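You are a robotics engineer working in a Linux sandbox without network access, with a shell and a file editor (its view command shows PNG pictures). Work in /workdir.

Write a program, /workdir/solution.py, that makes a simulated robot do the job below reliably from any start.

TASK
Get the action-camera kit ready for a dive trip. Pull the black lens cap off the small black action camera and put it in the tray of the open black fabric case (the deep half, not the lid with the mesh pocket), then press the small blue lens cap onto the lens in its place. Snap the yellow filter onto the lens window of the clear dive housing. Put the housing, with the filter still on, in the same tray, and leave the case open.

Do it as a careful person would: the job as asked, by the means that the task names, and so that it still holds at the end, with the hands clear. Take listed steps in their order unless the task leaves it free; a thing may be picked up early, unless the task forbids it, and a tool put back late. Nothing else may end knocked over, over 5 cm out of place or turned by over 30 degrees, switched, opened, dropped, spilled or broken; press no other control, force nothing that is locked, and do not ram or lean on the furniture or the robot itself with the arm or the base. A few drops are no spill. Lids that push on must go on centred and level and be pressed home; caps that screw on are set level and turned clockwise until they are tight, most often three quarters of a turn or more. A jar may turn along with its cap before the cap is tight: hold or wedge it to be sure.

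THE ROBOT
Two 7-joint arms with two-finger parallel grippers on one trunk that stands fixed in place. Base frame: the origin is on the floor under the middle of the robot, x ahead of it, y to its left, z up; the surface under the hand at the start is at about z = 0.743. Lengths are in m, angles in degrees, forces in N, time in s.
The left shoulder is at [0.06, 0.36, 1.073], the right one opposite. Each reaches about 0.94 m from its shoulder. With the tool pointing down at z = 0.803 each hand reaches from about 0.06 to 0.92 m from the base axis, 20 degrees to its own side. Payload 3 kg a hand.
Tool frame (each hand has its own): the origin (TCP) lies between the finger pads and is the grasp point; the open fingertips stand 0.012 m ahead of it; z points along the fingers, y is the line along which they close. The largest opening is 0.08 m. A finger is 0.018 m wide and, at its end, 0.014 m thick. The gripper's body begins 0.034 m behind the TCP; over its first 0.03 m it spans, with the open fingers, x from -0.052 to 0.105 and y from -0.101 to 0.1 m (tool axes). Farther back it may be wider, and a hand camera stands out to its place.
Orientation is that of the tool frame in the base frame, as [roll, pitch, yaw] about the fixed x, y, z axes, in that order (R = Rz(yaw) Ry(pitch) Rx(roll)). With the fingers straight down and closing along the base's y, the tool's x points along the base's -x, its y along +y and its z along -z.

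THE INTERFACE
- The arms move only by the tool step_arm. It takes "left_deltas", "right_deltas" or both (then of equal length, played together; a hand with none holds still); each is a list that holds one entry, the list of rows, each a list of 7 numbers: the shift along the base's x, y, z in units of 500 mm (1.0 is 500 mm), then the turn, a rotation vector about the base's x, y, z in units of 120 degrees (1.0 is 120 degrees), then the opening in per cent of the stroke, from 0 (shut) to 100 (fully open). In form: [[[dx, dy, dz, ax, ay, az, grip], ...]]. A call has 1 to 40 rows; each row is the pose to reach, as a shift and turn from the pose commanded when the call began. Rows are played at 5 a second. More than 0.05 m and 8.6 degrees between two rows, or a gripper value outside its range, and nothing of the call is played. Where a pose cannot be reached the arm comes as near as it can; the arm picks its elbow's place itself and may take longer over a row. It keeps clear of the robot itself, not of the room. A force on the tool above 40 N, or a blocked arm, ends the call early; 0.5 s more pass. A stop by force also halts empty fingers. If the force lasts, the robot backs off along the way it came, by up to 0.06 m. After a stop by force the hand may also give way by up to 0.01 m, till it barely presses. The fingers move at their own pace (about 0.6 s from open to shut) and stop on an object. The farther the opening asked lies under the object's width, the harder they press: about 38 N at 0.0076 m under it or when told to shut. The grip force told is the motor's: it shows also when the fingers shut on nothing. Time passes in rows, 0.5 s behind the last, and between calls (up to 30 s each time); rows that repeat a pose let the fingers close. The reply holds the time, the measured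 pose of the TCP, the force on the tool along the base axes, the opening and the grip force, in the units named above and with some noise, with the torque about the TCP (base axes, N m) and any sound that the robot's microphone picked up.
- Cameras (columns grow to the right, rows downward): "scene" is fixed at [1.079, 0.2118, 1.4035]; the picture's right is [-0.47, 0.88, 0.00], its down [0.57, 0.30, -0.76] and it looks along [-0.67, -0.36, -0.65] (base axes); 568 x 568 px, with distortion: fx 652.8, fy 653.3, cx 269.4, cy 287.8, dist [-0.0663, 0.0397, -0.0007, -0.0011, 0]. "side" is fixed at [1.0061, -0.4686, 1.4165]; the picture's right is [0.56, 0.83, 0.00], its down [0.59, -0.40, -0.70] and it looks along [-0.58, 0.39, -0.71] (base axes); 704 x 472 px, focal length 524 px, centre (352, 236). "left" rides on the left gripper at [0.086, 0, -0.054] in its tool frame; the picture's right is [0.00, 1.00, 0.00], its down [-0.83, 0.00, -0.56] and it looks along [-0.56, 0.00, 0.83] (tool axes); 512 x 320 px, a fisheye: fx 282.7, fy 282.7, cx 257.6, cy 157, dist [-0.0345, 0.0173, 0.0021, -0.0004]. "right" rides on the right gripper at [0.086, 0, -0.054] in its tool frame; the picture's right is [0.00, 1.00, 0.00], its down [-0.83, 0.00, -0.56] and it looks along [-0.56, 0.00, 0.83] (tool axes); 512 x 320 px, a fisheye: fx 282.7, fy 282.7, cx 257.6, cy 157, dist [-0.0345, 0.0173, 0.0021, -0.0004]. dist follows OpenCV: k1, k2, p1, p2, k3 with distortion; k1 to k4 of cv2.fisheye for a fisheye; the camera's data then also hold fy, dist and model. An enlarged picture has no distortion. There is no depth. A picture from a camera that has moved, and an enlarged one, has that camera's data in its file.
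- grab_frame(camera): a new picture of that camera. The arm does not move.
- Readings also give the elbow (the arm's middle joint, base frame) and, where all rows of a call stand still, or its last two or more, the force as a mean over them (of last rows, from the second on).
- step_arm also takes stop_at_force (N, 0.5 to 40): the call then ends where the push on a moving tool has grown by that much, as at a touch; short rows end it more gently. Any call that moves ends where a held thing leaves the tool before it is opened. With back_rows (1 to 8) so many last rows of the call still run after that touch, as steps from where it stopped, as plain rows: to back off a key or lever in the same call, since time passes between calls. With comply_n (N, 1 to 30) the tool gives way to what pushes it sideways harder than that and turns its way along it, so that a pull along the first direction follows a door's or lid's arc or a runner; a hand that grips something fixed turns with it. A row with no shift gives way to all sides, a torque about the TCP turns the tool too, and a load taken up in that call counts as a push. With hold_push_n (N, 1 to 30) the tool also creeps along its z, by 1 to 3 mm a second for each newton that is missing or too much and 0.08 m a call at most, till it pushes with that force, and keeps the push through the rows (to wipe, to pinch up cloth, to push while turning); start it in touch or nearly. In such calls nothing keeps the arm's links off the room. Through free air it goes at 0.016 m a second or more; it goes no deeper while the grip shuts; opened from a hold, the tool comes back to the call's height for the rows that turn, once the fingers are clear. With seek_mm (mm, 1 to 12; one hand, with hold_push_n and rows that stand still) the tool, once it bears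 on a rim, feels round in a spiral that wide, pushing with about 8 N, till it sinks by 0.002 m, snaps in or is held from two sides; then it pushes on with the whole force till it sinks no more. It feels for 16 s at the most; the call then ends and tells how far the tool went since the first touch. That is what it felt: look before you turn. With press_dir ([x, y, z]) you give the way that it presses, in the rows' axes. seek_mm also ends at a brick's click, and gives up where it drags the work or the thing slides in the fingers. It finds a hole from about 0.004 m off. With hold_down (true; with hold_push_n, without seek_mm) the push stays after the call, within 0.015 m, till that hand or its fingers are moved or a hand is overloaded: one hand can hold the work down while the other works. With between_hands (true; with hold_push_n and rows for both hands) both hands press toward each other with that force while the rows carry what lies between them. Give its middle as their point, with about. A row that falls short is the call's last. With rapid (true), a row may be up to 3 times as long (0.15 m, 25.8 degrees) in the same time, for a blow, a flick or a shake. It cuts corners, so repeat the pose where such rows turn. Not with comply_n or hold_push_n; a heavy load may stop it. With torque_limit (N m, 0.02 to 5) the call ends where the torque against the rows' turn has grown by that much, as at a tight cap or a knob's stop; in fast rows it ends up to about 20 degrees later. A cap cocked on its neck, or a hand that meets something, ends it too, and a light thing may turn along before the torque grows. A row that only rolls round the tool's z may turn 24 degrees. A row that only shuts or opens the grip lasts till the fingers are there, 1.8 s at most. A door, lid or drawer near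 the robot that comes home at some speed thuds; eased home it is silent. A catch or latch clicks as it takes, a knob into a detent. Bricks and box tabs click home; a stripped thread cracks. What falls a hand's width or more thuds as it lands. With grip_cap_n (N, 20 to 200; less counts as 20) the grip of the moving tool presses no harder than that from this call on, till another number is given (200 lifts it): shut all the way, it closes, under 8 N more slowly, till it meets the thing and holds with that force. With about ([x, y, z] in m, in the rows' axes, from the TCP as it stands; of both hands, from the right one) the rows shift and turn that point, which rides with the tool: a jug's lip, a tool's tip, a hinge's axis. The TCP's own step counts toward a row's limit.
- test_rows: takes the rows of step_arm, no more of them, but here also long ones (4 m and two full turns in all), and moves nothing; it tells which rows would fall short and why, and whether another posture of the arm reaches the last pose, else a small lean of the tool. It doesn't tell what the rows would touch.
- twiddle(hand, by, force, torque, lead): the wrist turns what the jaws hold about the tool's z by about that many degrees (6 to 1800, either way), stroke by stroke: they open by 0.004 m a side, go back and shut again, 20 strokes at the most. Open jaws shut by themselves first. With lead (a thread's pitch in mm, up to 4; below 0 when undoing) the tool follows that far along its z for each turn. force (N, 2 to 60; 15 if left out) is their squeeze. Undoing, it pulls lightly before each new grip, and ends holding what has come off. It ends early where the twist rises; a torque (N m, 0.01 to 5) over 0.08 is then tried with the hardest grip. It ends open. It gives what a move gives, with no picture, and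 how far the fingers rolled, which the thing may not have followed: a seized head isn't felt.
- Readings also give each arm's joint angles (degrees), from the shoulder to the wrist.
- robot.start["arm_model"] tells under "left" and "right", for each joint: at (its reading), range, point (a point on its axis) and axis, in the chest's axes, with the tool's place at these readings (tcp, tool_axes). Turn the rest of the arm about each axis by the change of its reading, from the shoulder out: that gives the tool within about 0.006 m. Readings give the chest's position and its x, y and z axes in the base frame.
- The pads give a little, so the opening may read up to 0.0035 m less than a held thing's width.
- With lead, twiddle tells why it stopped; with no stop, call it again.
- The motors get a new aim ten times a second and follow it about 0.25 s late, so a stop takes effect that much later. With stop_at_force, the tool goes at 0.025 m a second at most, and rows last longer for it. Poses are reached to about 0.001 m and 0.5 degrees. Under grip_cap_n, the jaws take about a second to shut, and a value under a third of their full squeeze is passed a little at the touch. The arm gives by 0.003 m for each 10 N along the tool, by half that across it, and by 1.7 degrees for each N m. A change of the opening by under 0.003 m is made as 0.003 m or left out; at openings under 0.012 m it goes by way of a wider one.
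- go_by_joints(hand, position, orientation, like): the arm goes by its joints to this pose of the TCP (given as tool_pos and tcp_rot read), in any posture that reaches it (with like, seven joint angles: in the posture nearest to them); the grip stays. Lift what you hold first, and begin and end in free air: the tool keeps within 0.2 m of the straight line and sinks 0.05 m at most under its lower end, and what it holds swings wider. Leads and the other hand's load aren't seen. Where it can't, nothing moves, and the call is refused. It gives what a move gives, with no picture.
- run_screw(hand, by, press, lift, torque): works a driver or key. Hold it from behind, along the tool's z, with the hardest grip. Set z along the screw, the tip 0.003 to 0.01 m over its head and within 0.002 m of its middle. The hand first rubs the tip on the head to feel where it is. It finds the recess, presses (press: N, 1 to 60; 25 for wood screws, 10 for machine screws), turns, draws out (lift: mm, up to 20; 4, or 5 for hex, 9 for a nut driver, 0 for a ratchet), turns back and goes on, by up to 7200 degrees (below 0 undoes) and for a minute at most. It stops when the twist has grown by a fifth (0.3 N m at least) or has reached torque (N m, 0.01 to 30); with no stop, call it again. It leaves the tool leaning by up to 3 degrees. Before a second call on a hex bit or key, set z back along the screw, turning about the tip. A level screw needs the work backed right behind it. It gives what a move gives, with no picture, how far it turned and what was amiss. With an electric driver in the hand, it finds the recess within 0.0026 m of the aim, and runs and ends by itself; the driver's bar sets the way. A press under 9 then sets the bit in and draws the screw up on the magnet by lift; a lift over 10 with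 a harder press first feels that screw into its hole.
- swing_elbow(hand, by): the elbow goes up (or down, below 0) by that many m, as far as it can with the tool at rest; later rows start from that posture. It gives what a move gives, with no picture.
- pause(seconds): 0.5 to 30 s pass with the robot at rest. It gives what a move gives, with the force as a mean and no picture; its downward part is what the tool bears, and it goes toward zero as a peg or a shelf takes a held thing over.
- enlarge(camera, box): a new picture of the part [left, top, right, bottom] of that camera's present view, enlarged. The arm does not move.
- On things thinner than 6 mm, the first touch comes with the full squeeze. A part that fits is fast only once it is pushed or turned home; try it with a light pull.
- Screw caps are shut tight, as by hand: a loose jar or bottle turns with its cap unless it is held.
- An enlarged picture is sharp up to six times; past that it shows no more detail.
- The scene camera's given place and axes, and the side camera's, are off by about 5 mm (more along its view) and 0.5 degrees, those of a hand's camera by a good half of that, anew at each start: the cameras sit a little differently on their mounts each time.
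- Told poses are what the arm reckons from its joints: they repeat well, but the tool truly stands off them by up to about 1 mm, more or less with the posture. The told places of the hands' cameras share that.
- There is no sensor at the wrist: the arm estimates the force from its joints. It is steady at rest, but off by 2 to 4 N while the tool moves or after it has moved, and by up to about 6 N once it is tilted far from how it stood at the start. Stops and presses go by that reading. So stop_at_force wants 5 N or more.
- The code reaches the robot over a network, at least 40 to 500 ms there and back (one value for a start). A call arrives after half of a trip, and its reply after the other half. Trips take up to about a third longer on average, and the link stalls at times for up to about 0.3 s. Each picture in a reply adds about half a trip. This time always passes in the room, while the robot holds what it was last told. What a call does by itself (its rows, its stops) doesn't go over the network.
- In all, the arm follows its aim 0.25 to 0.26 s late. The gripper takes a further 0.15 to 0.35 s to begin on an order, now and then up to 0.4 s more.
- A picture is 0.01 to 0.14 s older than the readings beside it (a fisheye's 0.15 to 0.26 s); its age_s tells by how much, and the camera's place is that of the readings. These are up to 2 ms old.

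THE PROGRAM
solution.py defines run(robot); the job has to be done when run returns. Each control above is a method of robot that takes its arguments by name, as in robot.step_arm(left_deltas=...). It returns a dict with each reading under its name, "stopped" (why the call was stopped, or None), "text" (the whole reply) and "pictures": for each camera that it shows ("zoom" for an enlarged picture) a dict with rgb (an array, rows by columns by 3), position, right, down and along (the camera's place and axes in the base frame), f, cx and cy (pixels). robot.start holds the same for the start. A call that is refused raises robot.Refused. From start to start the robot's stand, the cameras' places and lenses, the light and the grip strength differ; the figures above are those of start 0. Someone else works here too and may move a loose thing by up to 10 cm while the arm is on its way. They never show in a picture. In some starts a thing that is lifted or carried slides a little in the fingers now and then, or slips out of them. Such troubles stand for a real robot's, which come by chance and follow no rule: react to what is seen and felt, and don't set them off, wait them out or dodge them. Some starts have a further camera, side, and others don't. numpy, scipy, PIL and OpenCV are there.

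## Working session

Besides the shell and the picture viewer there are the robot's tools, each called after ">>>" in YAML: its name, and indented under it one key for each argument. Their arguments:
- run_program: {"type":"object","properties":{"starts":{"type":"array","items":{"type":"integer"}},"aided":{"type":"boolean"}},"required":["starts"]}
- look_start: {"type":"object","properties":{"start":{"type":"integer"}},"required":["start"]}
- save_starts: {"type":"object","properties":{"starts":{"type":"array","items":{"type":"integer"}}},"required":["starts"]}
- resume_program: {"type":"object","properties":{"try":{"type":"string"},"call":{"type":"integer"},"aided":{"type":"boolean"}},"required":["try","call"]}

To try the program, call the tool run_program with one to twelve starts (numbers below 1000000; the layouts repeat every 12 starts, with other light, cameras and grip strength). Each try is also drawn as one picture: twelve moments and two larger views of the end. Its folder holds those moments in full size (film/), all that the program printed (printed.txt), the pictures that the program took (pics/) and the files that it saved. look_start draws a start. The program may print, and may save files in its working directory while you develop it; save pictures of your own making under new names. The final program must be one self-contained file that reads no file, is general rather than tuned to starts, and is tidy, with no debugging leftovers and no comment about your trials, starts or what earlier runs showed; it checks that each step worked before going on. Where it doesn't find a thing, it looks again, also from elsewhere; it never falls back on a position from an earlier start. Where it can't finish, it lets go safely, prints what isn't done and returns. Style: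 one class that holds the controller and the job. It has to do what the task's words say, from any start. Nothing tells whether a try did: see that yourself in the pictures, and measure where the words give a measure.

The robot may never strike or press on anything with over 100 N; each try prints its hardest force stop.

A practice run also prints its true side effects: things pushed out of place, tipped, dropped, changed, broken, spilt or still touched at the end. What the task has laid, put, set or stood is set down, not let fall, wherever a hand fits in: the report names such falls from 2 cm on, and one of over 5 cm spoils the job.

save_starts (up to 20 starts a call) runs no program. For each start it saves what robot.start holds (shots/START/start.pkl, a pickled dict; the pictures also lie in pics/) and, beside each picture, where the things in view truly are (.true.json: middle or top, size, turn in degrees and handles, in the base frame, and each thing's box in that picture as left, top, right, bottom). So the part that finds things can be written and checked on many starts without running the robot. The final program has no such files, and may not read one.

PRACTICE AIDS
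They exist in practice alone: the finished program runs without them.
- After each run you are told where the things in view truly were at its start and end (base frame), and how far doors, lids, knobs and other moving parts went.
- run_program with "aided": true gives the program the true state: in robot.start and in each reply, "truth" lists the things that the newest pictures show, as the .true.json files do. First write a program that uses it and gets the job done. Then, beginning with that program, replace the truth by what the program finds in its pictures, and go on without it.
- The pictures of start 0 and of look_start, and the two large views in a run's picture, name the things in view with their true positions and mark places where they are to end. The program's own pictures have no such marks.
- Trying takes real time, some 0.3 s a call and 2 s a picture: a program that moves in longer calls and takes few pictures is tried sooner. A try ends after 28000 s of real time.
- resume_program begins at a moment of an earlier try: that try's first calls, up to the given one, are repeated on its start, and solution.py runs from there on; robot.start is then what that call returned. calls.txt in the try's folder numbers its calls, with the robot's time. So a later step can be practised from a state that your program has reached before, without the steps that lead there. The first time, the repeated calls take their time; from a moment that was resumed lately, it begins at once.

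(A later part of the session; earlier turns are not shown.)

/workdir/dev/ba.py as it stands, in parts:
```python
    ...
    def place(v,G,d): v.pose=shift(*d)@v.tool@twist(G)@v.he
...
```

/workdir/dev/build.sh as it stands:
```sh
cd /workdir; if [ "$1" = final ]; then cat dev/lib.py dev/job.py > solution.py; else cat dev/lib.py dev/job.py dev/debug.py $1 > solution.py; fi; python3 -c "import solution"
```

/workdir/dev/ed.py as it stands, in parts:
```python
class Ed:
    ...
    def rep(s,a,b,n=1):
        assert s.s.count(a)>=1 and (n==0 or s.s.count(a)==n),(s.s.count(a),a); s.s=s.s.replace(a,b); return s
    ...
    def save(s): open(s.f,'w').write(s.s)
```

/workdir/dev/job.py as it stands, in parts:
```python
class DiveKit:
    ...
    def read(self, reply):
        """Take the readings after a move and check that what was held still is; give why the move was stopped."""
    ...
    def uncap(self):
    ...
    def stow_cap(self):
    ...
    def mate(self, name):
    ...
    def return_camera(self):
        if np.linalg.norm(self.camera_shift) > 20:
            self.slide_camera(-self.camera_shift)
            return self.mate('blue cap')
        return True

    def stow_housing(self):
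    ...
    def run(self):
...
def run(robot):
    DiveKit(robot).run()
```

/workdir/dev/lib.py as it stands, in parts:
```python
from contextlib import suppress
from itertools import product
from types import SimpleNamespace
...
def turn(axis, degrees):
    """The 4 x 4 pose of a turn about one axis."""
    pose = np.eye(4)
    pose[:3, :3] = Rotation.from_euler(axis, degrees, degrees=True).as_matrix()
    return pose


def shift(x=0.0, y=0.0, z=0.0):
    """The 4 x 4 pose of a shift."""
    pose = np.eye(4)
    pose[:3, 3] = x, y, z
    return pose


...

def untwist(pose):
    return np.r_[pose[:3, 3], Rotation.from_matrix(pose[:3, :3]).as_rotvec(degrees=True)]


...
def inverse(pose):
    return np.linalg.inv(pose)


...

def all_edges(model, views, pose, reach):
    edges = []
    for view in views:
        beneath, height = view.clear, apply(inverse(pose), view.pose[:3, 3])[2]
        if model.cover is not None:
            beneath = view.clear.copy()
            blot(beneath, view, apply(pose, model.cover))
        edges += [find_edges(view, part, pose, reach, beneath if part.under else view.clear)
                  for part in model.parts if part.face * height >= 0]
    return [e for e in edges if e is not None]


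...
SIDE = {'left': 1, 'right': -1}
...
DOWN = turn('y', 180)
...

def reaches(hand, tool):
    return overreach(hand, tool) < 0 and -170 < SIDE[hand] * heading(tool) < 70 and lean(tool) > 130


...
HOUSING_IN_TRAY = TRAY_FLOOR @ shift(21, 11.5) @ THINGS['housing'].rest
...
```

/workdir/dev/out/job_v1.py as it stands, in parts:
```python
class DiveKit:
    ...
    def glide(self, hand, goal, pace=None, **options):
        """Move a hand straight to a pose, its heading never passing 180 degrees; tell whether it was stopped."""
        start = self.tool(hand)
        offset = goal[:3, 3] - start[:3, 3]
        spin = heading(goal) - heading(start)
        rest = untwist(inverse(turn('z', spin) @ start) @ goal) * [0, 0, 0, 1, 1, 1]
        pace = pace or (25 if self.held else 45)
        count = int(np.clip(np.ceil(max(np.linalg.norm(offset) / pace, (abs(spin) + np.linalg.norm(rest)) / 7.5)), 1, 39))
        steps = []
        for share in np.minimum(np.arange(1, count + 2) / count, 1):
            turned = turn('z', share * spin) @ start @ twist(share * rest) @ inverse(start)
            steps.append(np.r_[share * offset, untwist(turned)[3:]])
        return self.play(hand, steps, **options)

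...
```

```bash
cd /workdir && sed -n 341,700p dev/job.py
```

```text
                cost = (abs(tilt) + 10 * tight + 8 * height + 0.1 * sum(abs(heading(end)) for end in ends)
                        + 0.1 * (spin % 180) + 0.02 * max(overreach(hand, end) for end in ends))
                options.append((cost, plan))
        if not options:
            raise RuntimeError(f'no arm reaches far enough to carry the {name}')
        return min(options, key=lambda option: option[0])[1]

    def drag(self, name, hand, top, offset):
        """Slide a thing by so many mm, with the shut fingers pressed on its top at that pose."""
        tool = min((top @ pinch(spin, tilt, 1) for spin in range(0, 360, 15) for tilt in (0, 15)),
                   key=lambda tool: (1000 * (not reaches(hand, tool)) + 100 * self.tightness(tool, 0, name)
                                     - 10 * lean(tool) + abs(heading(tool))))
        self.make_way(hand)
        self.opening[hand] = 0
        self.travel(hand, shift(z=45) @ tool)
        self.settle(hand, tool)
        self.play(hand, np.linspace(-0.4, 1, 32).clip(0)[:, None] * np.r_[offset, 0, 0, 0], hold_push_n=7)
        self.nudge(hand, (0, 0, 45))
        self.at[name] = shift(*offset) @ self.at[name]

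    def draw_out(self, name, hand):
        """Drag a part away from what it lies against."""
        top = self.at[name] @ upright(name, self.at[name]) @ shift(z=THINGS[name].box[1, 2])
        others = [(pose, THINGS[other].solids) for other, pose in self.at.items() if other != name]

        def clearance(offset):
            return sum(min(room([top[:3, 3] + share * offset], *other) for other in others) for share in (0.3, 1))

        self.drag(name, hand, top, max((30 * turn('z', way)[:3, 0] for way in range(0, 360, 15)), key=clearance))

    def slide_camera(self, offset):
        """Drag the camera by its cap, and keep count of how far it is from its place."""
        self.drag('camera', 'right', self.at['camera'] @ ON_LENS @ shift(z=7), offset)
        self.camera_shift += offset

    def take(self, plan):
        """Grip a thing as planned, after a last look at it."""
        name, hand = plan.name, plan.hand
        tight = self.tightness(self.at[name] @ plan.grasp, plan.width + 10, name)
        if tight > 6 and apply(self.at[name], hull(name))[:, 2].max() < self.table + 19:
            self.draw_out(name, hand)
            raise RuntimeError(f'the {name} lies too near to other things to be gripped')
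        self.make_way(hand)
        self.opening[hand] = plan.width + 10 - min(tight, 4)
        self.travel(hand, shift(z=45) @ self.at[name] @ plan.grasp)
        seen = self.confirm(name, self.photograph(hand, self.at[name][:3, 3], 40))
        self.settle(hand, self.at[name] @ plan.grasp)
        if not (self.confirm(name, self.photograph(hand, self.at[name][:3, 3], 40)) or seen):
            raise RuntimeError(f'the {name} is no longer where it was')
        plan.pose = inverse(self.tool(hand)) @ self.at[name]
        plan.pose[1, 3] = 0
        self.jaws(hand, squeeze(plan))
        if self.width(hand) < plan.width - 12:
            raise RuntimeError(f'the fingers missed the {name}')
        self.held = plan

    def release(self):
        """Open the hand just enough to free what it holds, and draw it back."""
        self.at[self.held.name] = self.carried()
        held, self.held = self.held, None
        self.jaws(held.hand, held.width + 4)
        self.nudge(held.hand, (0, 0, 30))

    def set_down(self, goal):
        """Carry the held thing to a pose, lower it till it rests, and let go."""
        held, hand = self.held, self.held.hand
        above = shift(z=max(self.table + CARRY_HEIGHT + held.hang - goal[2, 3], 10)) @ goal
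        self.travel(hand, above @ inverse(held.pose))
        if held.name in FITS:
            self.confirm_held(self.photograph(hand, self.carried()[:3, 3], 40))
        self.settle(hand, above @ inverse(held.pose))
        if not all(self.glide(hand, shift(z=3) @ goal @ inverse(held.pose), 4, stop_at_force=7) for _ in range(2)):
            self.nudge(hand, (0, 0, -14), 1, stop_at_force=5)
        if self.carried()[2, 3] > goal[2, 3] + 9:
            raise RuntimeError(f'something lies where the {held.name} is to go')
        self.nudge(hand, (0, 0, 1))
        self.release()

    def free_spot(self):
        """A pose on the bare table, among the things and in reach of both arms, for the held thing."""
        held, here = self.held, self.carried()
        others = {name: pose for name, pose in self.at.items() if name != held.name}
        known = cv2.convexHull(np.float32([pose[:2, 3] for pose in self.at.values()]))
        places = []
        for x, y in product(range(-200, 201, 10), range(-300, 301, 10)):
            place = shift(here[0, 3] + x, here[1, 3] + y, self.table)
            outside = max(-cv2.pointPolygonTest(known, place[:2, 3].tolist(), True), 0)
            crowded = max(50 - min(room([place[:3, 3]], pose, [THINGS[name].box]) for name, pose in others.items()), 0)
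            far = max(0, *(overreach(hand, place @ DOWN) for hand in HANDS))
            places.append((outside + 2 * crowded + far + 0.1 * np.hypot(x, y), place))
        options = []
        for (cost, place), spin in product(sorted(places, key=lambda item: item[0])[:80], range(-120, 121, 30)):
            spot = place @ turn('z', heading(here) + spin)
            tool = spot @ inverse(held.pose)
            tight = self.tightness(tool, held.width + 10, held.name)
            options.append((cost + 10 * tight + 0.02 * abs(spin) + 1000 * (not reaches(held.hand, tool)), spot))
        return min(options, key=lambda option: option[0])[1]

    def turn_over(self):
        """Pass the held part, which is upside down, to the other hand, which takes it from its top."""
        held, giver, taker = self.held, self.held.hand, OTHER[self.held.hand]
        inward = np.array([0, SIDE[giver], 0])
        facing = {hand: turn('x', -90 * SIDE[hand]) @ turn('z', -45 * SIDE[hand] * way) @ DOWN
                  for hand, way in ((giver, 1), (taker, -1))}
        meeting = shift(600, 0, self.table + 190)
        rest = {hand: meeting @ shift(y=300 * SIDE[hand]) @ DOWN for hand in HANDS}
        self.opening[taker] = 80
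        try:
            for hand in (taker, giver):
                self.travel(hand, rest[hand])
                self.move(hand, meeting @ shift(y=150 * SIDE[hand]) @ facing[hand])
            self.move(giver, meeting @ facing[giver])
            self.confirm_held(self.photograph(giver, self.carried()[:3, 3], 40))
            grasp = max((pinch(spin, 0, 0) for spin in (0, 90, 180, 270)),
                        key=lambda grasp: (self.carried() @ grasp)[:3, 0] @ facing[taker][:3, 0])
            passed = hold(held.name, taker, grasp)
            self.move(taker, shift(*-30 * inward) @ self.carried() @ grasp)
            self.settle(taker, self.carried() @ grasp)
            self.held = None
            self.jaws(taker, squeeze(passed))
            self.jaws(giver, 80)
            self.held = passed
        finally:
            for hand in (giver, taker):
                self.nudge(hand, (0, 150 * SIDE[hand], 0), 25)
            for hand in (giver, taker):
                self.move(hand, rest[hand])
        self.park(giver)

    def lay_flat(self, name):
        """Take a part however it lies, and lay it on the bare table with its top up."""
        self.take(self.plan(name, tilts=range(-16, 49, 8)))
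        self.held.origin = None
        if lean(self.at[name]) > 90:
            self.turn_over()
        self.set_down(self.free_spot())

    def hook_on(self, seat):
        """Hook a corner of the held part over its seat, draw it snug and roll it level; tell whether it sank on."""
        held, joint = self.held, FITS[self.held.name]
        outward = np.sign(joint.corner) / np.sqrt(2)

        def tool(out, height, tilt):
            rolled = twist(np.r_[joint.corner + out * outward + (0, 0, height), tilt * np.cross((0, 0, 1), outward)])
            return seat @ rolled @ shift(*-joint.corner) @ inverse(held.pose)

        depth = joint.rim - 1.7
        self.glide(held.hand, tool(2.4, depth + 8, 9), 5, stop_at_force=10)
        self.confirm_held(self.photograph(held.hand, self.carried()[:3, 3], 40))
        self.settle(held.hand, tool(2.4, depth + 4, 9))
        idle = self.force(held.hand)
        self.glide(held.hand, tool(2.4, depth, 9), 1.5)
        if (self.force(held.hand) - idle)[2] > 6:
            return False
        path = [tool(out, depth, 9) for out in (1.4, 0.4, -0.6)]
        path += [tool(-0.6 - 3 * share, depth - share, 9 - 9 * share) for share in np.linspace(0, 1, 9)[1:]]
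        self.follow(held.hand, path + [tool(-3.6, 1, 0)])
        self.at[joint.base] = shift(*(self.carried() - seat)[:2, 3]) @ self.at[joint.base]
        return (inverse(seat) @ self.carried())[2, 3] < joint.rim - 1.4

    def put_on(self, name):
        """Carry a part to its base, line the two up by eye and leave the part lying in its seat."""
        base, seat = FITS[name].base, FITS[name].seat
        plan = self.plan(name, [self.at[base] @ seat @ turn('z', spin) for spin in (0, 180)])
        self.take(plan)
        plan.pose = plan.pose @ inverse(plan.goal) @ self.at[base] @ seat
        for ahead, rise, tilt in ((14, 32, 0), (25, 26, 8), (10, 36, -8)):
            tool = self.at[base] @ seat @ shift(z=rise) @ inverse(plan.pose)
            self.travel(plan.hand, tool @ shift(x=-ahead) @ turn('y', tilt))
            view = self.photograph(plan.hand, apply(self.at[base] @ seat, (0, 0, 12)), 52)
            if self.confirm_held(view) and self.confirm(base, view):
                if self.hook_on(self.at[base] @ seat):
                    return self.release()
                self.nudge(plan.hand, (0, 0, 16), 3)
        raise RuntimeError(f'the {name} does not go onto the {base}')

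    def press(self, name):
        """Press a part with the fingertips, ever harder, till it snaps home; tell whether it did."""
        plan = self.plan(name)
        hand, height = plan.hand, THINGS[name].box[1, 2]
        self.make_way(hand)
        self.opening[hand] = plan.width - 22
        self.travel(hand, self.at[name] @ shift(z=height + 30) @ plan.grasp)
        if not self.confirm(name, self.photograph(hand, self.at[name][:3, 3], 40)):
            raise RuntimeError(f'the {name} is no longer where it was')
        self.settle(hand, self.at[name] @ shift(z=height + 1) @ plan.grasp)
        self.heard, idle, up = '', self.force(hand), self.at[name][:3, 2]
        for _ in range(14):
            stopped = self.nudge(hand, -2 * up, 1)
            if stopped or 'snap' in self.heard or (self.force(hand) - idle) @ up > 30:
                break
        self.nudge(hand, 45 * up)
        return 'snap' in self.heard

    def pull_cap(self):
        """Pull the black cap off with the left hand while a finger of the right holds the camera down."""
        before = self.at['camera']
        axes = before[:3, :3]
        self.make_way('right')
        self.opening = {'left': 45, 'right': 80}
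        self.travel('right', before @ shift(z=25) @ HOLD)
        try:
            self.settle('right', before @ shift(z=4) @ HOLD)
            self.travel('left', before @ shift(0, 60, 50) @ PULL)
            self.move('left', before @ shift(0, 8, 20) @ PULL)
            seen = self.confirm('camera', self.photograph('left', before[:3, 3], 45))
            if not seen or gap(before, self.at['camera']) > 4:
                raise RuntimeError('the camera is no longer where it was')
            self.settle('left', self.at['camera'] @ shift(z=3) @ PULL)
            self.nudge('left', axes @ (0, 0, -6), 2)
            self.jaws('left', 0)
            if self.width('left') < 25:
                raise RuntimeError('the fingers missed the black cap')
            self.nudge('right', (0, 0, -15), 4)
            self.heard, idle = '', self.force('left')
            for step in (5, 3, 3, 3, 3, 3):
                self.nudge('left', axes @ (0, 0, step), 2)
                risen = (inverse(self.at['camera']) @ self.tool('left') @ inverse(PULL))[2, 3]
                free = risen > 6 and (idle - self.force('left'))[2] < 9 and self.force('right')[2] > 12
                if 'pop' in self.heard or free:
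                    if self.width('left') > 14:
                        self.held = hold('black cap', 'left', inverse(ON_LENS) @ PULL)
                    break
            if not self.held:
                raise RuntimeError('the black cap does not come off')
        finally:
            if not self.held:
                self.jaws('left', 45)
            self.nudge('right', (0, 0, 15), 15)
            self.nudge('right', axes @ (0, -40, 30), 15)
            self.nudge('left', axes @ (0, 0, 8))
            self.nudge('left', axes @ (0, 25, 8))
        self.park('right')

    def let_go(self):
        """Put back whatever is held, or failing that lower it till it rests, and open the hand."""
        try:
            if self.held:
                self.set_down(self.free_spot() if self.held.origin is None else self.held.origin)
        except RuntimeError:
            if self.held:
                self.nudge(self.held.hand, (0, 0, -100), 3, stop_at_force=7)
                self.release()

    # ------------------------------------------------------------ the job

    # Each step looks first. It tells whether it found its work done; if not, it does the next piece of it.

    def uncap(self):
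        if 'black cap' not in self.at:
            self.locate('camera')
            tool = self.at['camera'] @ PULL
            if overreach('left', tool) > 0:
                self.slide_camera((into_reach('left', tool, 12) - tool)[:3, 3])
                return False
            self.pull_cap()
            self.set_down(self.free_spot())
        return True

    def stow_cap(self):
        self.locate('case')
        self.locate('black cap')
        cap = apply(self.at['black cap'], hull('black cap'))
        if self.is_in_tray('black cap') and room(cap, self.at['case'] @ HOUSING_IN_TRAY, THINGS['housing'].solids) > -2:
            return True
        place = self.at['case'] @ CAP_IN_TRAY @ upright('black cap', self.at['black cap'])
        plan = self.plan('black cap', [place @ turn('z', spin) for spin in (0, 90, 180, 270)])
        self.take(plan)
        self.set_down(plan.goal)
        return False

    def mate(self, name):
        offset = self.seating(name, self.locate(name))
        misfit = np.inf if offset is None else np.abs(offset / IN_SEAT).max()
        if name in self.snapped and misfit < 2:
            return True
        self.snapped.discard(name)
        if misfit < 1 and (self.press(name) or offset[2] < FITS[name].home):
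            self.snapped.add(name)
        elif misfit < 3:
            self.put_on(name)
        elif lean(self.at[name]) > 6 or self.at[name][2, 3] > self.table + 9:
            self.lay_flat(name)
        else:
            self.locate(FITS[name].base)
            self.put_on(name)
        return False

    def return_camera(self):
        if np.linalg.norm(self.camera_shift) > 20:
            self.slide_camera(-self.camera_shift)
            return self.mate('blue cap')
        return True

    def stow_housing(self):
        self.locate('case')
        if not self.mate('filter'):
            return False
        if self.is_in_tray('housing'):
            return True
        plan = self.plan('filter', [self.at['case'] @ HOUSING_IN_TRAY @ inverse(self.at['housing']) @ self.at['filter']])
        plan.hang = (THINGS['housing'].rest @ FITS['filter'].seat)[2, 3] + lean(self.at['housing'])
        self.take(plan)
        self.set_down(plan.goal)
        return False

    def complete(self, step):
        """Repeat a step till it finds its work done; give None, or what kept it from that."""
        trouble = 'it does not stay as it is put'
        for _ in range(ATTEMPTS):
            try:
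                try:
                    if step():
                        return None
                finally:
                    self.let_go()
            except (RuntimeError, self.robot.Refused) as error:
                trouble = str(error)
                self.swings.append(self.swings.pop(0))
            except LookupError as error:
                return str(error)
        return trouble

    def run(self):
        steps = {'find the kit': self.survey,
                 'pull the black cap off the camera': self.uncap,
                 'put the black cap in the tray': self.stow_cap,
                 'press the blue cap onto the lens': lambda: self.mate('blue cap'),
                 'leave the camera in its place': self.return_camera,
                 'snap the filter onto the housing': lambda: self.mate('filter'),
                 'put the housing in the tray': self.stow_housing}
        for index, step in enumerate(steps.values()):
            trouble = self.complete(step)
            if trouble:
                print(f'Not done: {"; ".join(list(steps)[index:])} ({trouble}).')
                break
        for hand in HANDS:
            try:
                self.park(hand)
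            except (RuntimeError, self.robot.Refused) as error:
                print(f'Not done: draw the {hand} hand clear ({error}).')


def run(robot):
    DiveKit(robot).run()
```

```bash
cd /workdir && python3 dev/sm.py 032 1200
```

```text
start17 #502 t1054 pull_cap;pop@-2N;stow_cap;drop black cap;!#77slip;stow_cap;no-blackcap*6;drop black cap;!#110slip;stow_cap;no-blackcap*6;stow_cap;put_on blue;drop blue cap;!#181slip;no-bluecap*3;put_on blue;drop blue cap;!#207slip;no-bluecap;lay_flat blue;put_on blue;s0.1/2.5/1;snap@9N;s0.4/1.3/0;put_on filter;drop filter;!#298slip;no-filter*3;put_on filter;drop filter;!#326slip;no-filter*5;lay_flat filter;!#344 something is in left hand's way;no-filter;lay_flat filter;!#353 something is in left hand's way;no-filter;lay_flat filter;put_on filter;s0.3/1.1/0;snap@17N;s0.2/0.1/0;stow_housing;s0.2/0.0/0;drop filter+;!#437slip;stow_housing;no-filter*5;s0.1/0.3/0;drop filter+;!#465slip;stow_housing;no-filter;s0.3/0.5/0;stow_housing;s0.2/0.3/0
start27 #389 t726 pull_cap;pop@-8N;drop black cap;!#53slip;stow_cap*2;put_on blue;drop blue cap;!#106slip;no-bluecap*3;lay_flat blue;turn_over;put_on blue;drop blue cap;!#169slip;no-bluecap*3;lay_flat blue;turn_over;put_on blue;s0.5/2.2/1;snap@18N;s0.4/0.7/1;put_on filter;s0.1/1.5/0;snap@18N;s0.2/0.4/0;stow_housing;s0.2/0.4/0;drop filter+;!#333slip;stow_housing;s0.3/0.6/0;drop filter+;!#352slip;stow_housing;no-filter;s0.2/0.6/0;stow_housing;s0.2/0.4/0
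start28 #433 t775 pull_cap;pop@-4N;stow_cap;drop black cap;!#84slip;stow_cap;no-blackcap*6;stow_cap;put_on blue;drop blue cap;!#157slip;no-bluecap*3;put_on blue;drop blue cap;!#184slip;no-bluecap;lay_flat blue;put_on blue;!#224slip;no-bluecap;s2.8/4.1/14;lay_flat blue;put_on blue;s0.5/2.5/1;snap@15N;s0.4/1.2/0;put_on filter;s0.2/1.8/1;snap@21N;s0.2/0.7/0;stow_housing;s0.2/0.8/0;drop filter+;!#382slip;stow_housing;no-filter*7;s0.1/0.2/1;drop filter+;!#418slip;stow_housing;s0.2/0.4/1
start29 #384 t758 pull_cap;pop@-3N;drop black cap;!#49slip;stow_cap;drop black cap;!#74slip;stow_cap;put_on blue;drop blue cap;!#101slip;no-bluecap*3;put_on blue;s0.3/2.2/1;snap@15N;s0.5/1.0/1;put_on filter;drop filter;!#177slip;lay_flat filter;turn_over;drop filter;!#200slip;no-filter*3;lay_flat filter;turn_over;put_on filter;s0.0/1.1/1;snap@20N;s0.2/-0.0/1;stow_housing;s0.2/-0.0/1;drop filter+;!#312slip;stow_housing;no-filter*5;s0.3/0.7/0;drop filter+;!#339slip;stow_housing;s0.3/0.7/0;stow_housing;s0.3/0.5/0
start32 #370 t661 pull_cap;pop@1N;drop black cap;!#47slip;stow_cap;no-blackcap*4;!#76slip;stow_cap;no-blackcap*5;drop black cap;!#109slip;stow_cap*2;put_on blue;drop blue cap;!#168slip;no-bluecap*3;put_on blue;drop blue cap;!#196slip;put_on blue;s0.3/2.4/1;snap@13N;s0.6/1.2/1;put_on filter;drop filter;!#261slip;no-filter*3;put_on filter;drop filter;!#285slip;put_on filter;s0.3/1.7/0;snap@20N;s0.1/0.2/0;stow_housing;s0.1/0.4/0;stow_housing;s0.1/0.5/0
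```

```bash
cd /workdir && cp dev/lib.py dev/out/lib_v4.py && cp dev/job.py dev/out/job_v4.py && sh dev/build.sh final && awk 'length > 120 {print FILENAME": "FNR": "length": "$0}' dev/lib.py dev/job.py; python3 - <<'E'
import ast,re
src=open('solution.py').read()
t=ast.parse(src)
names=[]
for n in ast.walk(t):
    if isinstance(n,(ast.FunctionDef,ast.ClassDef)): names.append(n.name)
for n in t.body:
    if isinstance(n,ast.Assign):
        for x in n.targets:
            if isinstance(x,ast.Name): names.append(x.id)
    if isinstance(n,(ast.Import,ast.ImportFrom)):
        for a in n.names: names.append(a.asname or a.name)
for n in names:
    c=len(re.findall(r'\b'+n+r'\b',src))
    if c<2: print('unused',n)
# unused locals/args
for f in ast.walk(t):
    if isinstance(f,ast.FunctionDef):
        st={x.id for x in ast.walk(f) if isinstance(x,ast.Name) and isinstance(x.ctx,ast.Store)}|{a.arg for a in f.args.args}
        ld={x.id for x in ast.walk(f) if isinstance(x,ast.Name) and isinstance(x.ctx,ast.Load)}
        u=st-ld-{'_','self'}
        if u: print(f.name,u)
        if not ast.get_docstring(f): print('nodoc',f.name, end='; ')
E
python3 -m pyflakes solution.py 2>&1 | head; python3 -m pycodestyle --max-line-length=120 solution.py 2>&1 | head
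```

```text
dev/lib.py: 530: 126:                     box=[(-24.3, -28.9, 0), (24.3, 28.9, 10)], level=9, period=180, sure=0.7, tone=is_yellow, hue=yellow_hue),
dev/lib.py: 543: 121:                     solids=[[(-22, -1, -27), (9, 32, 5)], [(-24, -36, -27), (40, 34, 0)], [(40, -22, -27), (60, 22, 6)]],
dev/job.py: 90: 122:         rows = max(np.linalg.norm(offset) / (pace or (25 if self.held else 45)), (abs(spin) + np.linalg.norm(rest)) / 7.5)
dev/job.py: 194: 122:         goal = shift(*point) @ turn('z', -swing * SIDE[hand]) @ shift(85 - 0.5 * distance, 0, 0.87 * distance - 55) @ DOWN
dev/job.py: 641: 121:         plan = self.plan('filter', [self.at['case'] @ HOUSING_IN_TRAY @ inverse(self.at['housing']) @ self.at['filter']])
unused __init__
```

```bash
cd /workdir/dev && cat ed.py && python3 - <<'E'
from ed import Ed
e=Ed('lib.py')
e.rep('''from contextlib import suppress
''','''"""Get an action-camera kit ready for a dive.

The black cap is pulled off the camera and laid in the case's tray, the blue cap is
pressed onto the lens, the filter is snapped onto the housing, and the housing is set
in the tray.

Things are found by fitting models of their edges to enlarged pictures from the hands'
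cameras. Each step is repeated till a new look shows that its work is done.

Lengths are in mm, angles in degrees and forces in N; poses are 4 x 4 matrices.
"""

from contextlib import suppress
''')
e.rep('''level=9, period=180, sure=0.7, tone=is_yellow, hue=yellow_hue),''','''level=9, period=180, sure=0.7,
                    tone=is_yellow, hue=yellow_hue),''')
e.rep('''[(-24, -36, -27), (40, 34, 0)], [(40, -22, -27), (60, 22, 6)]],''','''[(-24, -36, -27), (40, 34, 0)],
                            [(40, -22, -27), (60, 22, 6)]],''')
e.rep('''def untwist(pose):
''','''def untwist(pose):
    """A pose's shift (mm) and rotation vector (degrees)."""
''')
e.rep('''def all_edges(model, views, pose, reach):
''','''def all_edges(model, views, pose, reach):
    """The edges that the views show near each of a model's contours."""
''')
e.rep('''def reaches(hand, tool):
''','''def reaches(hand, tool):
    """Tell whether an arm can take up a tool pose with ease."""
''')
e.save()
e=Ed('job.py')
e.rep('''        rows = max(np.linalg.norm(offset) / (pace or (25 if self.held else 45)), (abs(spin) + np.linalg.norm(rest)) / 7.5)
''','''        pace = pace or (25 if self.held else 45)
        rows = max(np.linalg.norm(offset) / pace, (abs(spin) + np.linalg.norm(rest)) / 7.5)
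''')
e.rep('''        goal = shift(*point) @ turn('z', -swing * SIDE[hand]) @ shift(85 - 0.5 * distance, 0, 0.87 * distance - 55) @ DOWN
''','''        stand_off = shift(85 - 0.5 * distance, 0, 0.87 * distance - 55)
        goal = shift(*point) @ turn('z', -swing * SIDE[hand]) @ stand_off @ DOWN
''')
e.rep('''        plan = self.plan('filter', [self.at['case'] @ HOUSING_IN_TRAY @ inverse(self.at['housing']) @ self.at['filter']])
''','''        on_housing = inverse(self.at['housing']) @ self.at['filter']
        plan = self.plan('filter', [self.at['case'] @ HOUSING_IN_TRAY @ on_housing])
''')
e.rep('''    def uncap(self):
''','''    def uncap(self):
        """Get the black cap off the camera and onto the table, where it can be gripped for the tray."""
''')
e.rep('''    def stow_cap(self):
''','''    def stow_cap(self):
        """Get the black cap into the tray, clear of the housing's place."""
''')
e.rep('''    def mate(self, name):
''','''    def mate(self, name):
        """Get the blue cap or the filter into its seat and pressed home."""
''')
e.rep('''    def return_camera(self):
''','''    def return_camera(self):
        """Get the camera back to its place if it was drawn into reach."""
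''')
e.rep('''    def stow_housing(self):
''','''    def stow_housing(self):
        """Get the housing into the tray, carrying it by the filter's frame."""
''')
e.rep('''    def run(self):
''','''    def run(self):
        """Do the steps in their order, tell what isn't done, and draw the hands clear."""
''')
e.save()
E
cd .. && sh dev/build.sh final && awk 'length > 120' solution.py | wc -l && grep -n "open(\|truth\|log\b\|save\|print" solution.py; wc -l solution.py
```

```text
class Ed:
    def __init__(s,f): s.f='/workdir/dev/'+f; s.s=open(s.f).read()
    def rep(s,a,b,n=1):
        assert s.s.count(a)>=1 and (n==0 or s.s.count(a)==n),(s.s.count(a),a); s.s=s.s.replace(a,b); return s
    def cut(s,a,b,new):
        i=s.s.index(a); j=s.s.index(b,i+1); s.s=s.s[:i]+new+s.s[j:]; return s
    def save(s): open(s.f,'w').write(s.s)
0
1346:                print(f'Not done: {"; ".join(list(steps)[index:])} ({trouble}).')
1352:                print(f'Not done: draw the {hand} hand clear ({error}).')
1356 solution.py
```

>>> run_program:
  starts: [100,101,102,103,104,105,106,107,108,109,110,111]

```text
start 100: the program ran to its end; ended at 439 s after 260 calls; force stops 0; side effects: none; picture: runs/033_start100/film.png
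truly, at the start (base frame, m): action camera middle [0.644, -0.106, 0.754], turned -88.0 degrees; clear dive housing middle [0.594, 0.09, 0.76], turned -85.0 degrees; black storage case tray top [0.763, -0.01, 0.742], turned -74.0 degrees; camera power button middle [0.654, -0.126, 0.765], slid to -0.0 (shut 0.0, open 0.001); camera battery door middle [0.645, -0.14, 0.751], turned to 0.2 degrees (shut 0.0, open 90.0); mount thumb screw middle [0.68, -0.127, 0.754], turned to 0.0 degrees (shut 0.0, open 180.0); thumb screw middle [0.752, -0.263, 0.744], turned -55.0 degrees; black lens cap middle [0.634, -0.09, 0.768], turned -88.0 degrees; camera record button middle [0.62, -0.124, 0.75], slid to -0.0 (shut 0.0, open 0.001); tilting camera mount middle [0.676, -0.104, 0.753], turned -88.0 degrees; mount buckle middle [0.691, -0.105, 0.755], turned to 0.0 degrees (shut 0.0, open 50.0); fitted adhesive base middle [0.698, -0.103, 0.755], turned -91.0 degrees; yellow dive filter middle [0.579, 0.229, 0.742], turned -85.0 degrees; housing latch middle [0.598, 0.132, 0.75], turned to -0.0 degrees (shut 0.0, open 80.0); housing thumb screw middle [0.563, 0.101, 0.753], turned to 0.0 degrees (shut 0.0, open 180.0); housing buckle middle [0.554, 0.075, 0.753], turned to 0.0 degrees (shut 0.0, open -50.0)
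truly, at the end (base frame, m): action camera middle [0.646, -0.109, 0.754], turned -86.0 degrees; clear dive housing middle [0.761, 0.015, 0.765], turned -75.0 degrees; black storage case tray top [0.763, -0.01, 0.742], turned -75.0 degrees; parcel scale tare button middle [0.646, 0.632, 0.756], slid to -0.0 (shut 0.0, open 0.002); blue storage case zip middle [0.721, 0.379, 0.763], slid to 0.104 (shut 0.104, open 0.0); blue storage case lid middle [0.785, 0.433, 0.796], turned to -0.0 degrees (shut 0.0, open 180.0); blue storage case middle [0.784, 0.433, 0.755], turned -89.0 degrees; parcel scale middle [0.727, 0.694, 0.746], turned -85.0 degrees; magenta dive filter middle [0.837, -0.5, 0.742], turned -77.0 degrees; camera battery middle [0.826, -0.379, 0.743], turned -110.0 degrees; thumb screw middle [0.752, -0.263, 0.744], turned -55.0 degrees; camera battery middle [0.849, -0.312, 0.743], turned -71.0 degrees; camera battery door middle [0.648, -0.143, 0.751], turned to 0.2 degrees (shut 0.0, open 90.0); camera power button middle [0.657, -0.129, 0.765], slid to -0.0 (shut 0.0, open 0.001); camera record button middle [0.624, -0.128, 0.75], slid to -0.0 (shut 0.0, open 0.001)
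truly, parts that move: camera power button slides from 0 (shut) to 1 (open) mm: -0 at the start, -0 to -0 on the way, -0 at the end; camera battery door turns from 0 (shut) to 90 (open) degrees: 0.2 at the start, 0.2 to 0.2 on the way, 0.2 at the end; mount thumb screw turns from 0 (shut) to 180 (open) degrees: 0 at the start, 0 to 0 on the way, 0 at the end; camera record button slides from 0 (shut) to 1 (open) mm: -0 at the start, -0 to -0 on the way, -0 at the end; mount buckle turns from 0 (shut) to 50 (open) degrees: 0 at the start, 0 to 0.1 on the way, 0.1 at the end; housing latch turns from 0 (shut) to 80 (open) degrees: -0 at the start, -0 to -0 on the way, -0 at the end; housing thumb screw turns from 0 (shut) to 180 (open) degrees: 0 at the start, 0 to 0 on the way, 0 at the end; housing buckle turns from 0 (shut) to -50 (open) degrees: 0 at the start, 0 to 0 on the way, 0 at the end

start 101: the program ran to its end; ended at 469 s after 289 calls; force stops 0; side effects: none; picture: runs/033_start101/film.png
truly, at the start (base frame, m): action camera middle [0.676, -0.094, 0.766], turned -88.0 degrees; clear dive housing middle [0.628, 0.102, 0.771], turned -85.0 degrees; black storage case tray top [0.796, 0.001, 0.754], turned -75.0 degrees; battery door slide lock middle [0.686, -0.127, 0.775], slid to 0.0 (shut 0.0, open 0.005); camera record button middle [0.652, -0.111, 0.761], slid to -0.0 (shut 0.0, open 0.001); camera power button middle [0.686, -0.114, 0.777], slid to -0.0 (shut 0.0, open 0.001); camera battery door middle [0.676, -0.128, 0.763], turned to 0.2 degrees (shut 0.0, open 90.0); black lens cap middle [0.666, -0.078, 0.78], turned -88.0 degrees; mount thumb screw middle [0.711, -0.116, 0.765], turned to 0.0 degrees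 (shut 0.0, open 180.0); tilting camera mount middle [0.708, -0.093, 0.765], turned -88.0 degrees; mount buckle middle [0.723, -0.094, 0.766], turned to 0.0 degrees (shut 0.0, open 50.0); fitted adhesive base middle [0.73, -0.092, 0.767], turned -91.0 degrees; thumb screw middle [0.782, -0.252, 0.756], turned -55.0 degrees; blue lens cap middle [0.554, -0.004, 0.752], turned -85.0 degrees; yellow dive filter middle [0.615, 0.242, 0.754], turned -85.0 degrees; housing thumb screw middle [0.597, 0.114, 0.765], turned to 0.0 degrees (shut 0.0, open 180.0)
truly, at the end (base frame, m): action camera middle [0.679, -0.096, 0.766], turned -87.0 degrees; clear dive housing middle [0.795, 0.027, 0.777], turned -75.0 degrees; black storage case tray top [0.796, 0.001, 0.754], turned -76.0 degrees; parcel scale tare button middle [0.686, 0.644, 0.768], slid to -0.0 (shut 0.0, open 0.002); blue storage case zip middle [0.758, 0.391, 0.775], slid to 0.104 (shut 0.104, open 0.0); blue storage case lid middle [0.823, 0.443, 0.808], turned to -0.0 degrees (shut 0.0, open 180.0); blue storage case middle [0.822, 0.443, 0.767], turned -89.0 degrees; parcel scale middle [0.768, 0.705, 0.758], turned -85.0 degrees; magenta dive filter middle [0.865, -0.49, 0.754], turned -77.0 degrees; camera battery middle [0.855, -0.369, 0.754], turned -110.0 degrees; thumb screw middle [0.782, -0.252, 0.756], turned -55.0 degrees; battery door slide lock middle [0.69, -0.129, 0.775], slid to -0.0 (shut 0.0, open 0.005)
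truly, parts that move: battery door slide lock slides from 0 (shut) to 5 (open) mm: 0 at the start, 0 to 0 on the way, -0 at the end; camera record button slides from 0 (shut) to 1 (open) mm: -0 at the start, -0 to -0 on the way, -0 at the end; camera power button slides from 0 (shut) to 1 (open) mm: -0 at the start, -0 to -0 on the way, -0 at the end; camera battery door turns from 0 (shut) to 90 (open) degrees: 0.2 at the start, 0.2 to 0.2 on the way, 0.2 at the end; mount thumb screw turns from 0 (shut) to 180 (open) degrees: 0 at the start, 0 to 0 on the way, 0 at the end; mount buckle turns from 0 (shut) to 50 (open) degrees: 0 at the start, 0 to 0.1 on the way, 0.1 at the end; housing thumb screw turns from 0 (shut) to 180 (open) degrees: 0 at the start, 0 to 0 on the way, 0 at the end; housing latch turns from 0 (shut) to 80 (open) degrees: -0 at the start, -0 to -0 on the way, -0 at the end

start 102: the program ran to its end; ended at 366 s after 225 calls; force stops 0; side effects: none; picture: runs/033_start102/film.png
truly, at the start (base frame, m): action camera middle [0.619, -0.26, 0.762], turned -98.0 degrees; clear dive housing middle [0.603, -0.059, 0.767], turned -95.0 degrees; black storage case tray top [0.753, -0.186, 0.75], turned -84.0 degrees; yellow dive filter middle [0.613, 0.081, 0.75], turned -95.0 degrees; housing latch middle [0.615, -0.018, 0.758], turned to -0.0 degrees (shut 0.0, open 80.0); blue storage case zip middle [0.778, 0.205, 0.771], slid to 0.104 (shut 0.104, open 0.0); housing thumb screw middle [0.575, -0.043, 0.761], turned to 0.0 degrees (shut 0.0, open 180.0); housing record button middle [0.645, -0.045, 0.761], slid to -0.0 (shut 0.0, open 0.003); housing buckle middle [0.562, -0.066, 0.761], turned to 0.0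 degrees (shut 0.0, open -50.0); housing back door middle [0.611, -0.059, 0.747], turned to -0.0 degrees (shut 0.0, open 150.0); blue storage case lid middle [0.85, 0.246, 0.804], turned to -0.0 degrees (shut 0.0, open 180.0); camera record button middle [0.593, -0.274, 0.757], slid to -0.0 (shut 0.0, open 0.001); black lens cap middle [0.612, -0.243, 0.776], turned -98.0 degrees; camera power button middle [0.625, -0.282, 0.772], slid to -0.0 (shut 0.0, open 0.001); camera battery door middle [0.614, -0.294, 0.759], turned to 0.2 degrees (shut 0.0, open 90.0); blue lens cap middle [0.513, -0.152, 0.748], turned -95.0 degrees
truly, at the end (base frame, m): action camera middle [0.622, -0.263, 0.762], turned -98.0 degrees; clear dive housing middle [0.755, -0.162, 0.773], turned -84.0 degrees; black storage case tray top [0.753, -0.186, 0.75], turned -84.0 degrees; thumb screw middle [0.699, -0.433, 0.752], turned -65.0 degrees; parcel scale tare button middle [0.748, 0.466, 0.764], slid to -0.0 (shut 0.0, open 0.002); camera battery door middle [0.617, -0.297, 0.759], turned to 0.2 degrees (shut 0.0, open 90.0); camera power button middle [0.628, -0.285, 0.772], slid to -0.0 (shut 0.0, open 0.001); camera battery middle [0.752, -0.561, 0.75], turned -120.0 degrees; camera record button middle [0.596, -0.277, 0.757], slid to -0.0 (shut 0.0, open 0.001); mount thumb screw middle [0.654, -0.291, 0.761], turned to 0.0 degrees (shut 0.0, open 180.0); blue lens cap middle [0.615, -0.247, 0.776], turned -98.0 degrees; camera battery middle [0.786, -0.499, 0.75], turned -81.0 degrees; tilting camera mount middle [0.654, -0.268, 0.761], turned -98.0 degrees; mount buckle middle [0.669, -0.271, 0.762], turned to 0.1 degrees (shut 0.0, open 50.0); fitted adhesive base middle [0.675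, -0.27, 0.763], turned -101.0 degrees; magenta dive filter middle [0.741, -0.682, 0.75], turned -87.0 degrees
truly, parts that move: housing latch turns from 0 (shut) to 80 (open) degrees: -0 at the start, -0 to -0 on the way, 0 at the end; blue storage case zip slides from 104 (shut) to 0 (open) mm: 104 at the start, 104 to 104 on the way, 104 at the end; housing thumb screw turns from 0 (shut) to 180 (open) degrees: 0 at the start, 0 to 0 on the way, 0 at the end; housing record button slides from 0 (shut) to 3 (open) mm: -0 at the start, -0 to -0 on the way, -0 at the end; housing buckle turns from 0 (shut) to -50 (open) degrees: 0 at the start, 0 to 0 on the way, 0 at the end; housing back door turns from 0 (shut) to 150 (open) degrees: -0 at the start, -0 to 0.1 on the way, -0 at the end; blue storage case lid turns from 0 (shut) to 180 (open) degrees: -0 at the start, -0 to -0 on the way, -0 at the end; camera record button slides from 0 (shut) to 1 (open) mm: -0 at the start, -0 to -0 on the way, -0 at the end

start 103: the program ran to its end; ended at 418 s after 236 calls; force stops 0; side effects: none; picture: runs/033_start103/film.png
truly, at the start (base frame, m): action camera middle [0.623, -0.159, 0.764], turned -91.0 degrees; clear dive housing middle [0.583, 0.038, 0.769], turned -88.0 degrees; black storage case tray top [0.747, -0.069, 0.752], turned -77.0 degrees; camera power button middle [0.632, -0.18, 0.774], slid to -0.0 (shut 0.0, open 0.001); black lens cap middle [0.614, -0.144, 0.778], turned -91.0 degrees; camera battery door middle [0.622, -0.193, 0.76], turned to 0.2 degrees (shut 0.0, open 90.0); camera record button middle [0.599, -0.176, 0.759], slid to -0.0 (shut 0.0, open 0.001); mount thumb screw middle [0.658, -0.182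, 0.763], turned to 0.0 degrees (shut 0.0, open 180.0); tilting camera mount middle [0.655, -0.159, 0.763], turned -91.0 degrees; mount buckle middle [0.67, -0.161, 0.764], turned to 0.0 degrees (shut 0.0, open 50.0); fitted adhesive base middle [0.677, -0.16, 0.765], turned -94.0 degrees; thumb screw middle [0.723, -0.322, 0.753], turned -58.0 degrees; blue lens cap middle [0.505, -0.065, 0.75], turned -88.0 degrees; black storage case zip middle [0.674, -0.033, 0.773], slid to 0.0 (shut 0.104, open 0.0); yellow dive filter middle [0.575, 0.179, 0.752], turned -88.0 degrees; housing thumb screw middle [0.552, 0.051, 0.763], turned to 0.0 degrees (shut 0.0, open 180.0)
truly, at the end (base frame, m): action camera middle [0.627, -0.162, 0.764], turned -90.0 degrees; clear dive housing middle [0.745, -0.044, 0.775], turned -77.0 degrees; black storage case tray top [0.747, -0.07, 0.752], turned -77.0 degrees; parcel scale tare button middle [0.663, 0.577, 0.766], slid to -0.0 (shut 0.0, open 0.002); parcel scale middle [0.746, 0.636, 0.756], turned -88.0 degrees; blue storage case lid middle [0.791, 0.372, 0.806], turned to -0.0 degrees (shut 0.0, open 180.0); thumb screw middle [0.723, -0.322, 0.753], turned -58.0 degrees; camera battery middle [0.792, -0.442, 0.752], turned -113.0 degrees; magenta dive filter middle [0.796, -0.563, 0.752], turned -80.0 degrees; blue storage case middle [0.791, 0.372, 0.765], turned -92.0 degrees; camera battery middle [0.818, -0.376, 0.752], turned -74.0 degrees; camera battery door middle [0.626, -0.197, 0.76], turned to 0.2 degrees (shut 0.0, open 90.0); camera power button middle [0.636, -0.183, 0.774], slid to -0.0 (shut 0.0, open 0.001); camera record button middle [0.603, -0.179, 0.759], slid to -0.0 (shut 0.0, open 0.001); mount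 thumb screw middle [0.662, -0.186, 0.763], turned to 0.0 degrees (shut 0.0, open 180.0); blue lens cap middle [0.618, -0.147, 0.778], turned -91.0 degrees
truly, parts that move: camera power button slides from 0 (shut) to 1 (open) mm: -0 at the start, -0 to -0 on the way, -0 at the end; camera battery door turns from 0 (shut) to 90 (open) degrees: 0.2 at the start, 0.2 to 0.2 on the way, 0.2 at the end; camera record button slides from 0 (shut) to 1 (open) mm: -0 at the start, -0 to -0 on the way, -0 at the end; mount thumb screw turns from 0 (shut) to 180 (open) degrees: 0 at the start, 0 to 0 on the way, 0 at the end; mount buckle turns from 0 (shut) to 50 (open) degrees: 0 at the start, 0 to 0.1 on the way, 0.1 at the end; black storage case zip slides from 104 (shut) to 0 (open) mm: 0 at the start, 0 to 0 on the way, 0 at the end; housing thumb screw turns from 0 (shut) to 180 (open) degrees: 0 at the start, 0 to 0 on the way, 0 at the end; blue storage case zip slides from 104 (shut) to 0 (open) mm: 104 at the start, 104 to 104 on the way, 104 at the end

start 104: the program ran to its end; ended at 544 s after 259 calls; force stops 0; side effects: none; picture: runs/033_start104/film.png
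truly, at the start (base frame, m): action camera middle [0.668, -0.078, 0.758], turned -87.0 degrees; clear dive housing middle [0.616, 0.116, 0.763], turned -84.0 degrees; black storage case tray top [0.787, 0.019, 0.746], turned -74.0 degrees; black lens cap middle [0.659, -0.063, 0.771], turned -87.0 degrees; camera power button middle [0.679, -0.099, 0.768], slid to -0.0 (shut 0.0, open 0.001); camera battery door middle [0.669, -0.113, 0.754], turned to 0.2 degrees (shut 0.0, open 90.0); blue lens cap middle [0.545, 0.008, 0.744], turned -84.0 degrees; housing thumb screw middle [0.585, 0.127, 0.756], turned to 0.0 degrees (shut 0.0, open 180.0); tilting camera mount middle [0.7, -0.077, 0.757], turned -87.0 degrees; mount thumb screw middle [0.704, -0.1, 0.757], turned to 0.0 degrees (shut 0.0, open 180.0); yellow dive filter middle [0.6, 0.256, 0.745], turned -84.0 degrees; housing latch middle [0.619, 0.159, 0.754], turned to -0.0 degrees (shut 0.0, open 80.0); housing buckle middle [0.576, 0.101, 0.756], turned to 0.0 degrees (shut 0.0, open -50.0); mount buckle middle [0.716, -0.077, 0.758], turned to 0.0 degrees (shut 0.0, open 50.0); fitted adhesive base middle [0.722, -0.075, 0.758], turned -90.0 degrees; housing record button middle [0.654, 0.137, 0.756], slid to -0.0 (shut 0.0, open 0.003)
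truly, at the end (base frame, m): action camera middle [0.671, -0.08, 0.758], turned -87.0 degrees; clear dive housing middle [0.783, 0.045, 0.768], turned -75.0 degrees; black storage case tray top [0.787, 0.019, 0.746], turned -74.0 degrees; parcel scale tare button middle [0.662, 0.659, 0.759], slid to -0.0 (shut 0.0, open 0.002); blue storage case lid middle [0.803, 0.462, 0.8], turned to -0.0 degrees (shut 0.0, open 180.0); blue storage case middle [0.802, 0.462, 0.758], turned -88.0 degrees; parcel scale middle [0.742, 0.722, 0.749], turned -84.0 degrees; magenta dive filter middle [0.866, -0.471, 0.745], turned -76.0 degrees; camera battery middle [0.854, -0.35, 0.746], turned -109.0 degrees; thumb screw middle [0.778, -0.234, 0.747], turned -54.0 degrees
truly, parts that move: camera power button slides from 0 (shut) to 1 (open) mm: -0 at the start, -0 to -0 on the way, -0 at the end; camera battery door turns from 0 (shut) to 90 (open) degrees: 0.2 at the start, 0.2 to 0.2 on the way, 0.2 at the end; housing thumb screw turns from 0 (shut) to 180 (open) degrees: 0 at the start, 0 to 0 on the way, 0 at the end; mount thumb screw turns from 0 (shut) to 180 (open) degrees: 0 at the start, 0 to 0 on the way, 0 at the end; housing latch turns from 0 (shut) to 80 (open) degrees: -0 at the start, -0 to -0 on the way, -0 at the end; housing buckle turns from 0 (shut) to -50 (open) degrees: 0 at the start, 0 to 0 on the way, 0 at the end; mount buckle turns from 0 (shut) to 50 (open) degrees: 0 at the start, 0 to 0.1 on the way, 0.1 at the end; housing record button slides from 0 (shut) to 3 (open) mm: -0 at the start, -0 to -0 on the way, -0 at the end

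start 105: the program ran to its end; ended at 433 s after 262 calls; force stops 0; side effects: none; picture: runs/033_start105/film.png
truly, at the start (base frame, m): action camera middle [0.616, -0.244, 0.765], turned -97.0 degrees; clear dive housing middle [0.6, -0.044, 0.771], turned -94.0 degrees; black storage case tray top [0.75, -0.17, 0.753], turned -84.0 degrees; yellow dive filter middle [0.609, 0.097, 0.753], turned -94.0 degrees; housing latch middle [0.611, -0.002, 0.761], turned to -0.0 degrees (shut 0.0, open 80.0); housing thumb screw middle [0.571, -0.027, 0.764], turned to 0.0 degrees (shut 0.0, open 180.0); housing buckle middle [0.558, -0.051, 0.764], turned to 0.0 degrees (shut 0.0, open -50.0); housing record button middle [0.641, -0.03, 0.764], slid to -0.0 (shut 0.0, open 0.003); housing back door middle [0.608, -0.044, 0.75], turned to -0.0 degrees (shut 0.0, open 150.0); blue storage case zip middle [0.774, 0.221, 0.774], slid to 0.104 (shut 0.104, open 0.0); black lens cap middle [0.609, -0.228, 0.779], turned -97.0 degrees; camera record button middle [0.59, -0.258, 0.76], slid to -0.0 (shut 0.0, open 0.001); blue lens cap middle [0.51, -0.137, 0.752], turned -94.0 degrees; camera power button middle [0.623, -0.266, 0.776], slid to -0.0 (shut 0.0, open 0.001); camera battery door middle [0.611, -0.278, 0.762], turned to 0.2 degrees (shut 0.0, open 90.0); black storage case zip middle [0.682, -0.125, 0.775], slid to 0.0 (shut 0.104, open 0.0)
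truly, at the end (base frame, m): action camera middle [0.619, -0.249, 0.765], turned -97.0 degrees; clear dive housing middle [0.752, -0.145, 0.776], turned -84.0 degrees; black storage case tray top [0.75, -0.17, 0.753], turned -84.0 degrees; thumb screw middle [0.697, -0.418, 0.755], turned -64.0 degrees; parcel scale tare button middle [0.743, 0.482, 0.767], slid to -0.0 (shut 0.0, open 0.002); camera battery middle [0.75, -0.545, 0.753], turned -119.0 degrees; camera battery door middle [0.614, -0.283, 0.762], turned to 0.2 degrees (shut 0.0, open 90.0); camera power button middle [0.625, -0.271, 0.776], slid to -0.0 (shut 0.0, open 0.001); camera record button middle [0.593, -0.262, 0.76], slid to -0.0 (shut 0.0, open 0.001); mount thumb screw middle [0.651, -0.276, 0.765], turned to 0.0 degrees (shut 0.0, open 180.0); camera battery middle [0.784, -0.482, 0.753], turned -80.0 degrees; blue lens cap middle [0.612, -0.232, 0.779], turned -98.0 degrees; magenta dive filter middle [0.74, -0.666, 0.753], turned -86.0 degrees; tilting camera mount middle [0.651, -0.253, 0.764], turned -97.0 degrees; mount buckle middle [0.666, -0.256, 0.765], turned to 0.1 degrees (shut 0.0, open 50.0); fitted adhesive base middle [0.672, -0.255, 0.766], turned -100.0 degrees
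truly, parts that move: housing latch turns from 0 (shut) to 80 (open) degrees: -0 at the start, -0 to -0 on the way, -0 at the end; housing thumb screw turns from 0 (shut) to 180 (open) degrees: 0 at the start, 0 to 0 on the way, 0 at the end; housing buckle turns from 0 (shut) to -50 (open) degrees: 0 at the start, 0 to 0 on the way, -0 at the end; housing record button slides from 0 (shut) to 3 (open) mm: -0 at the start, -0 to -0 on the way, -0 at the end; housing back door turns from 0 (shut) to 150 (open) degrees: -0 at the start, -0 to 0.1 on the way, -0 at the end; blue storage case zip slides from 104 (shut) to 0 (open) mm: 104 at the start, 104 to 104 on the way, 104 at the end; camera record button slides from 0 (shut) to 1 (open) mm: -0 at the start, -0 to -0 on the way, -0 at the end; camera power button slides from 0 (shut) to 1 (open) mm: -0 at the start, -0 to -0 on the way, -0 at the end

start 106: the program ran to its end; ended at 552 s after 266 calls; force stops 0; side effects: none; picture: runs/033_start106/film.png
truly, at the start (base frame, m): action camera middle [0.639, -0.113, 0.749], turned -86.0 degrees; clear dive housing middle [0.584, 0.081, 0.754], turned -83.0 degrees; black storage case tray top [0.756, -0.014, 0.737], turned -73.0 degrees; yellow dive filter middle [0.565, 0.22, 0.737], turned -83.0 degrees; housing latch middle [0.587, 0.124, 0.745], turned to -0.0 degrees (shut 0.0, open 80.0); housing thumb screw middle [0.552, 0.091, 0.748], turned to 0.0 degrees (shut 0.0, open 180.0); housing buckle middle [0.545, 0.066, 0.748], turned to 0.0 degrees (shut 0.0, open -50.0); housing record button middle [0.622, 0.103, 0.748], slid to -0.0 (shut 0.0, open 0.003); housing back door middle [0.592, 0.082, 0.734], turned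 to -0.0 degrees (shut 0.0, open 150.0); blue storage case zip middle [0.703, 0.374, 0.758], slid to 0.104 (shut 0.104, open 0.0); camera power button middle [0.65, -0.133, 0.76], slid to -0.0 (shut 0.0, open 0.001); camera record button middle [0.616, -0.131, 0.744], slid to -0.0 (shut 0.0, open 0.001); black lens cap middle [0.629, -0.098, 0.763], turned -86.0 degrees; camera battery door middle [0.641, -0.147, 0.746], turned to 0.2 degrees (shut 0.0, open 90.0); blue lens cap middle [0.514, -0.028, 0.735], turned -83.0 degrees; mount thumb screw middle [0.676, -0.133, 0.748], turned to 0.0 degrees (shut 0.0, open 180.0)
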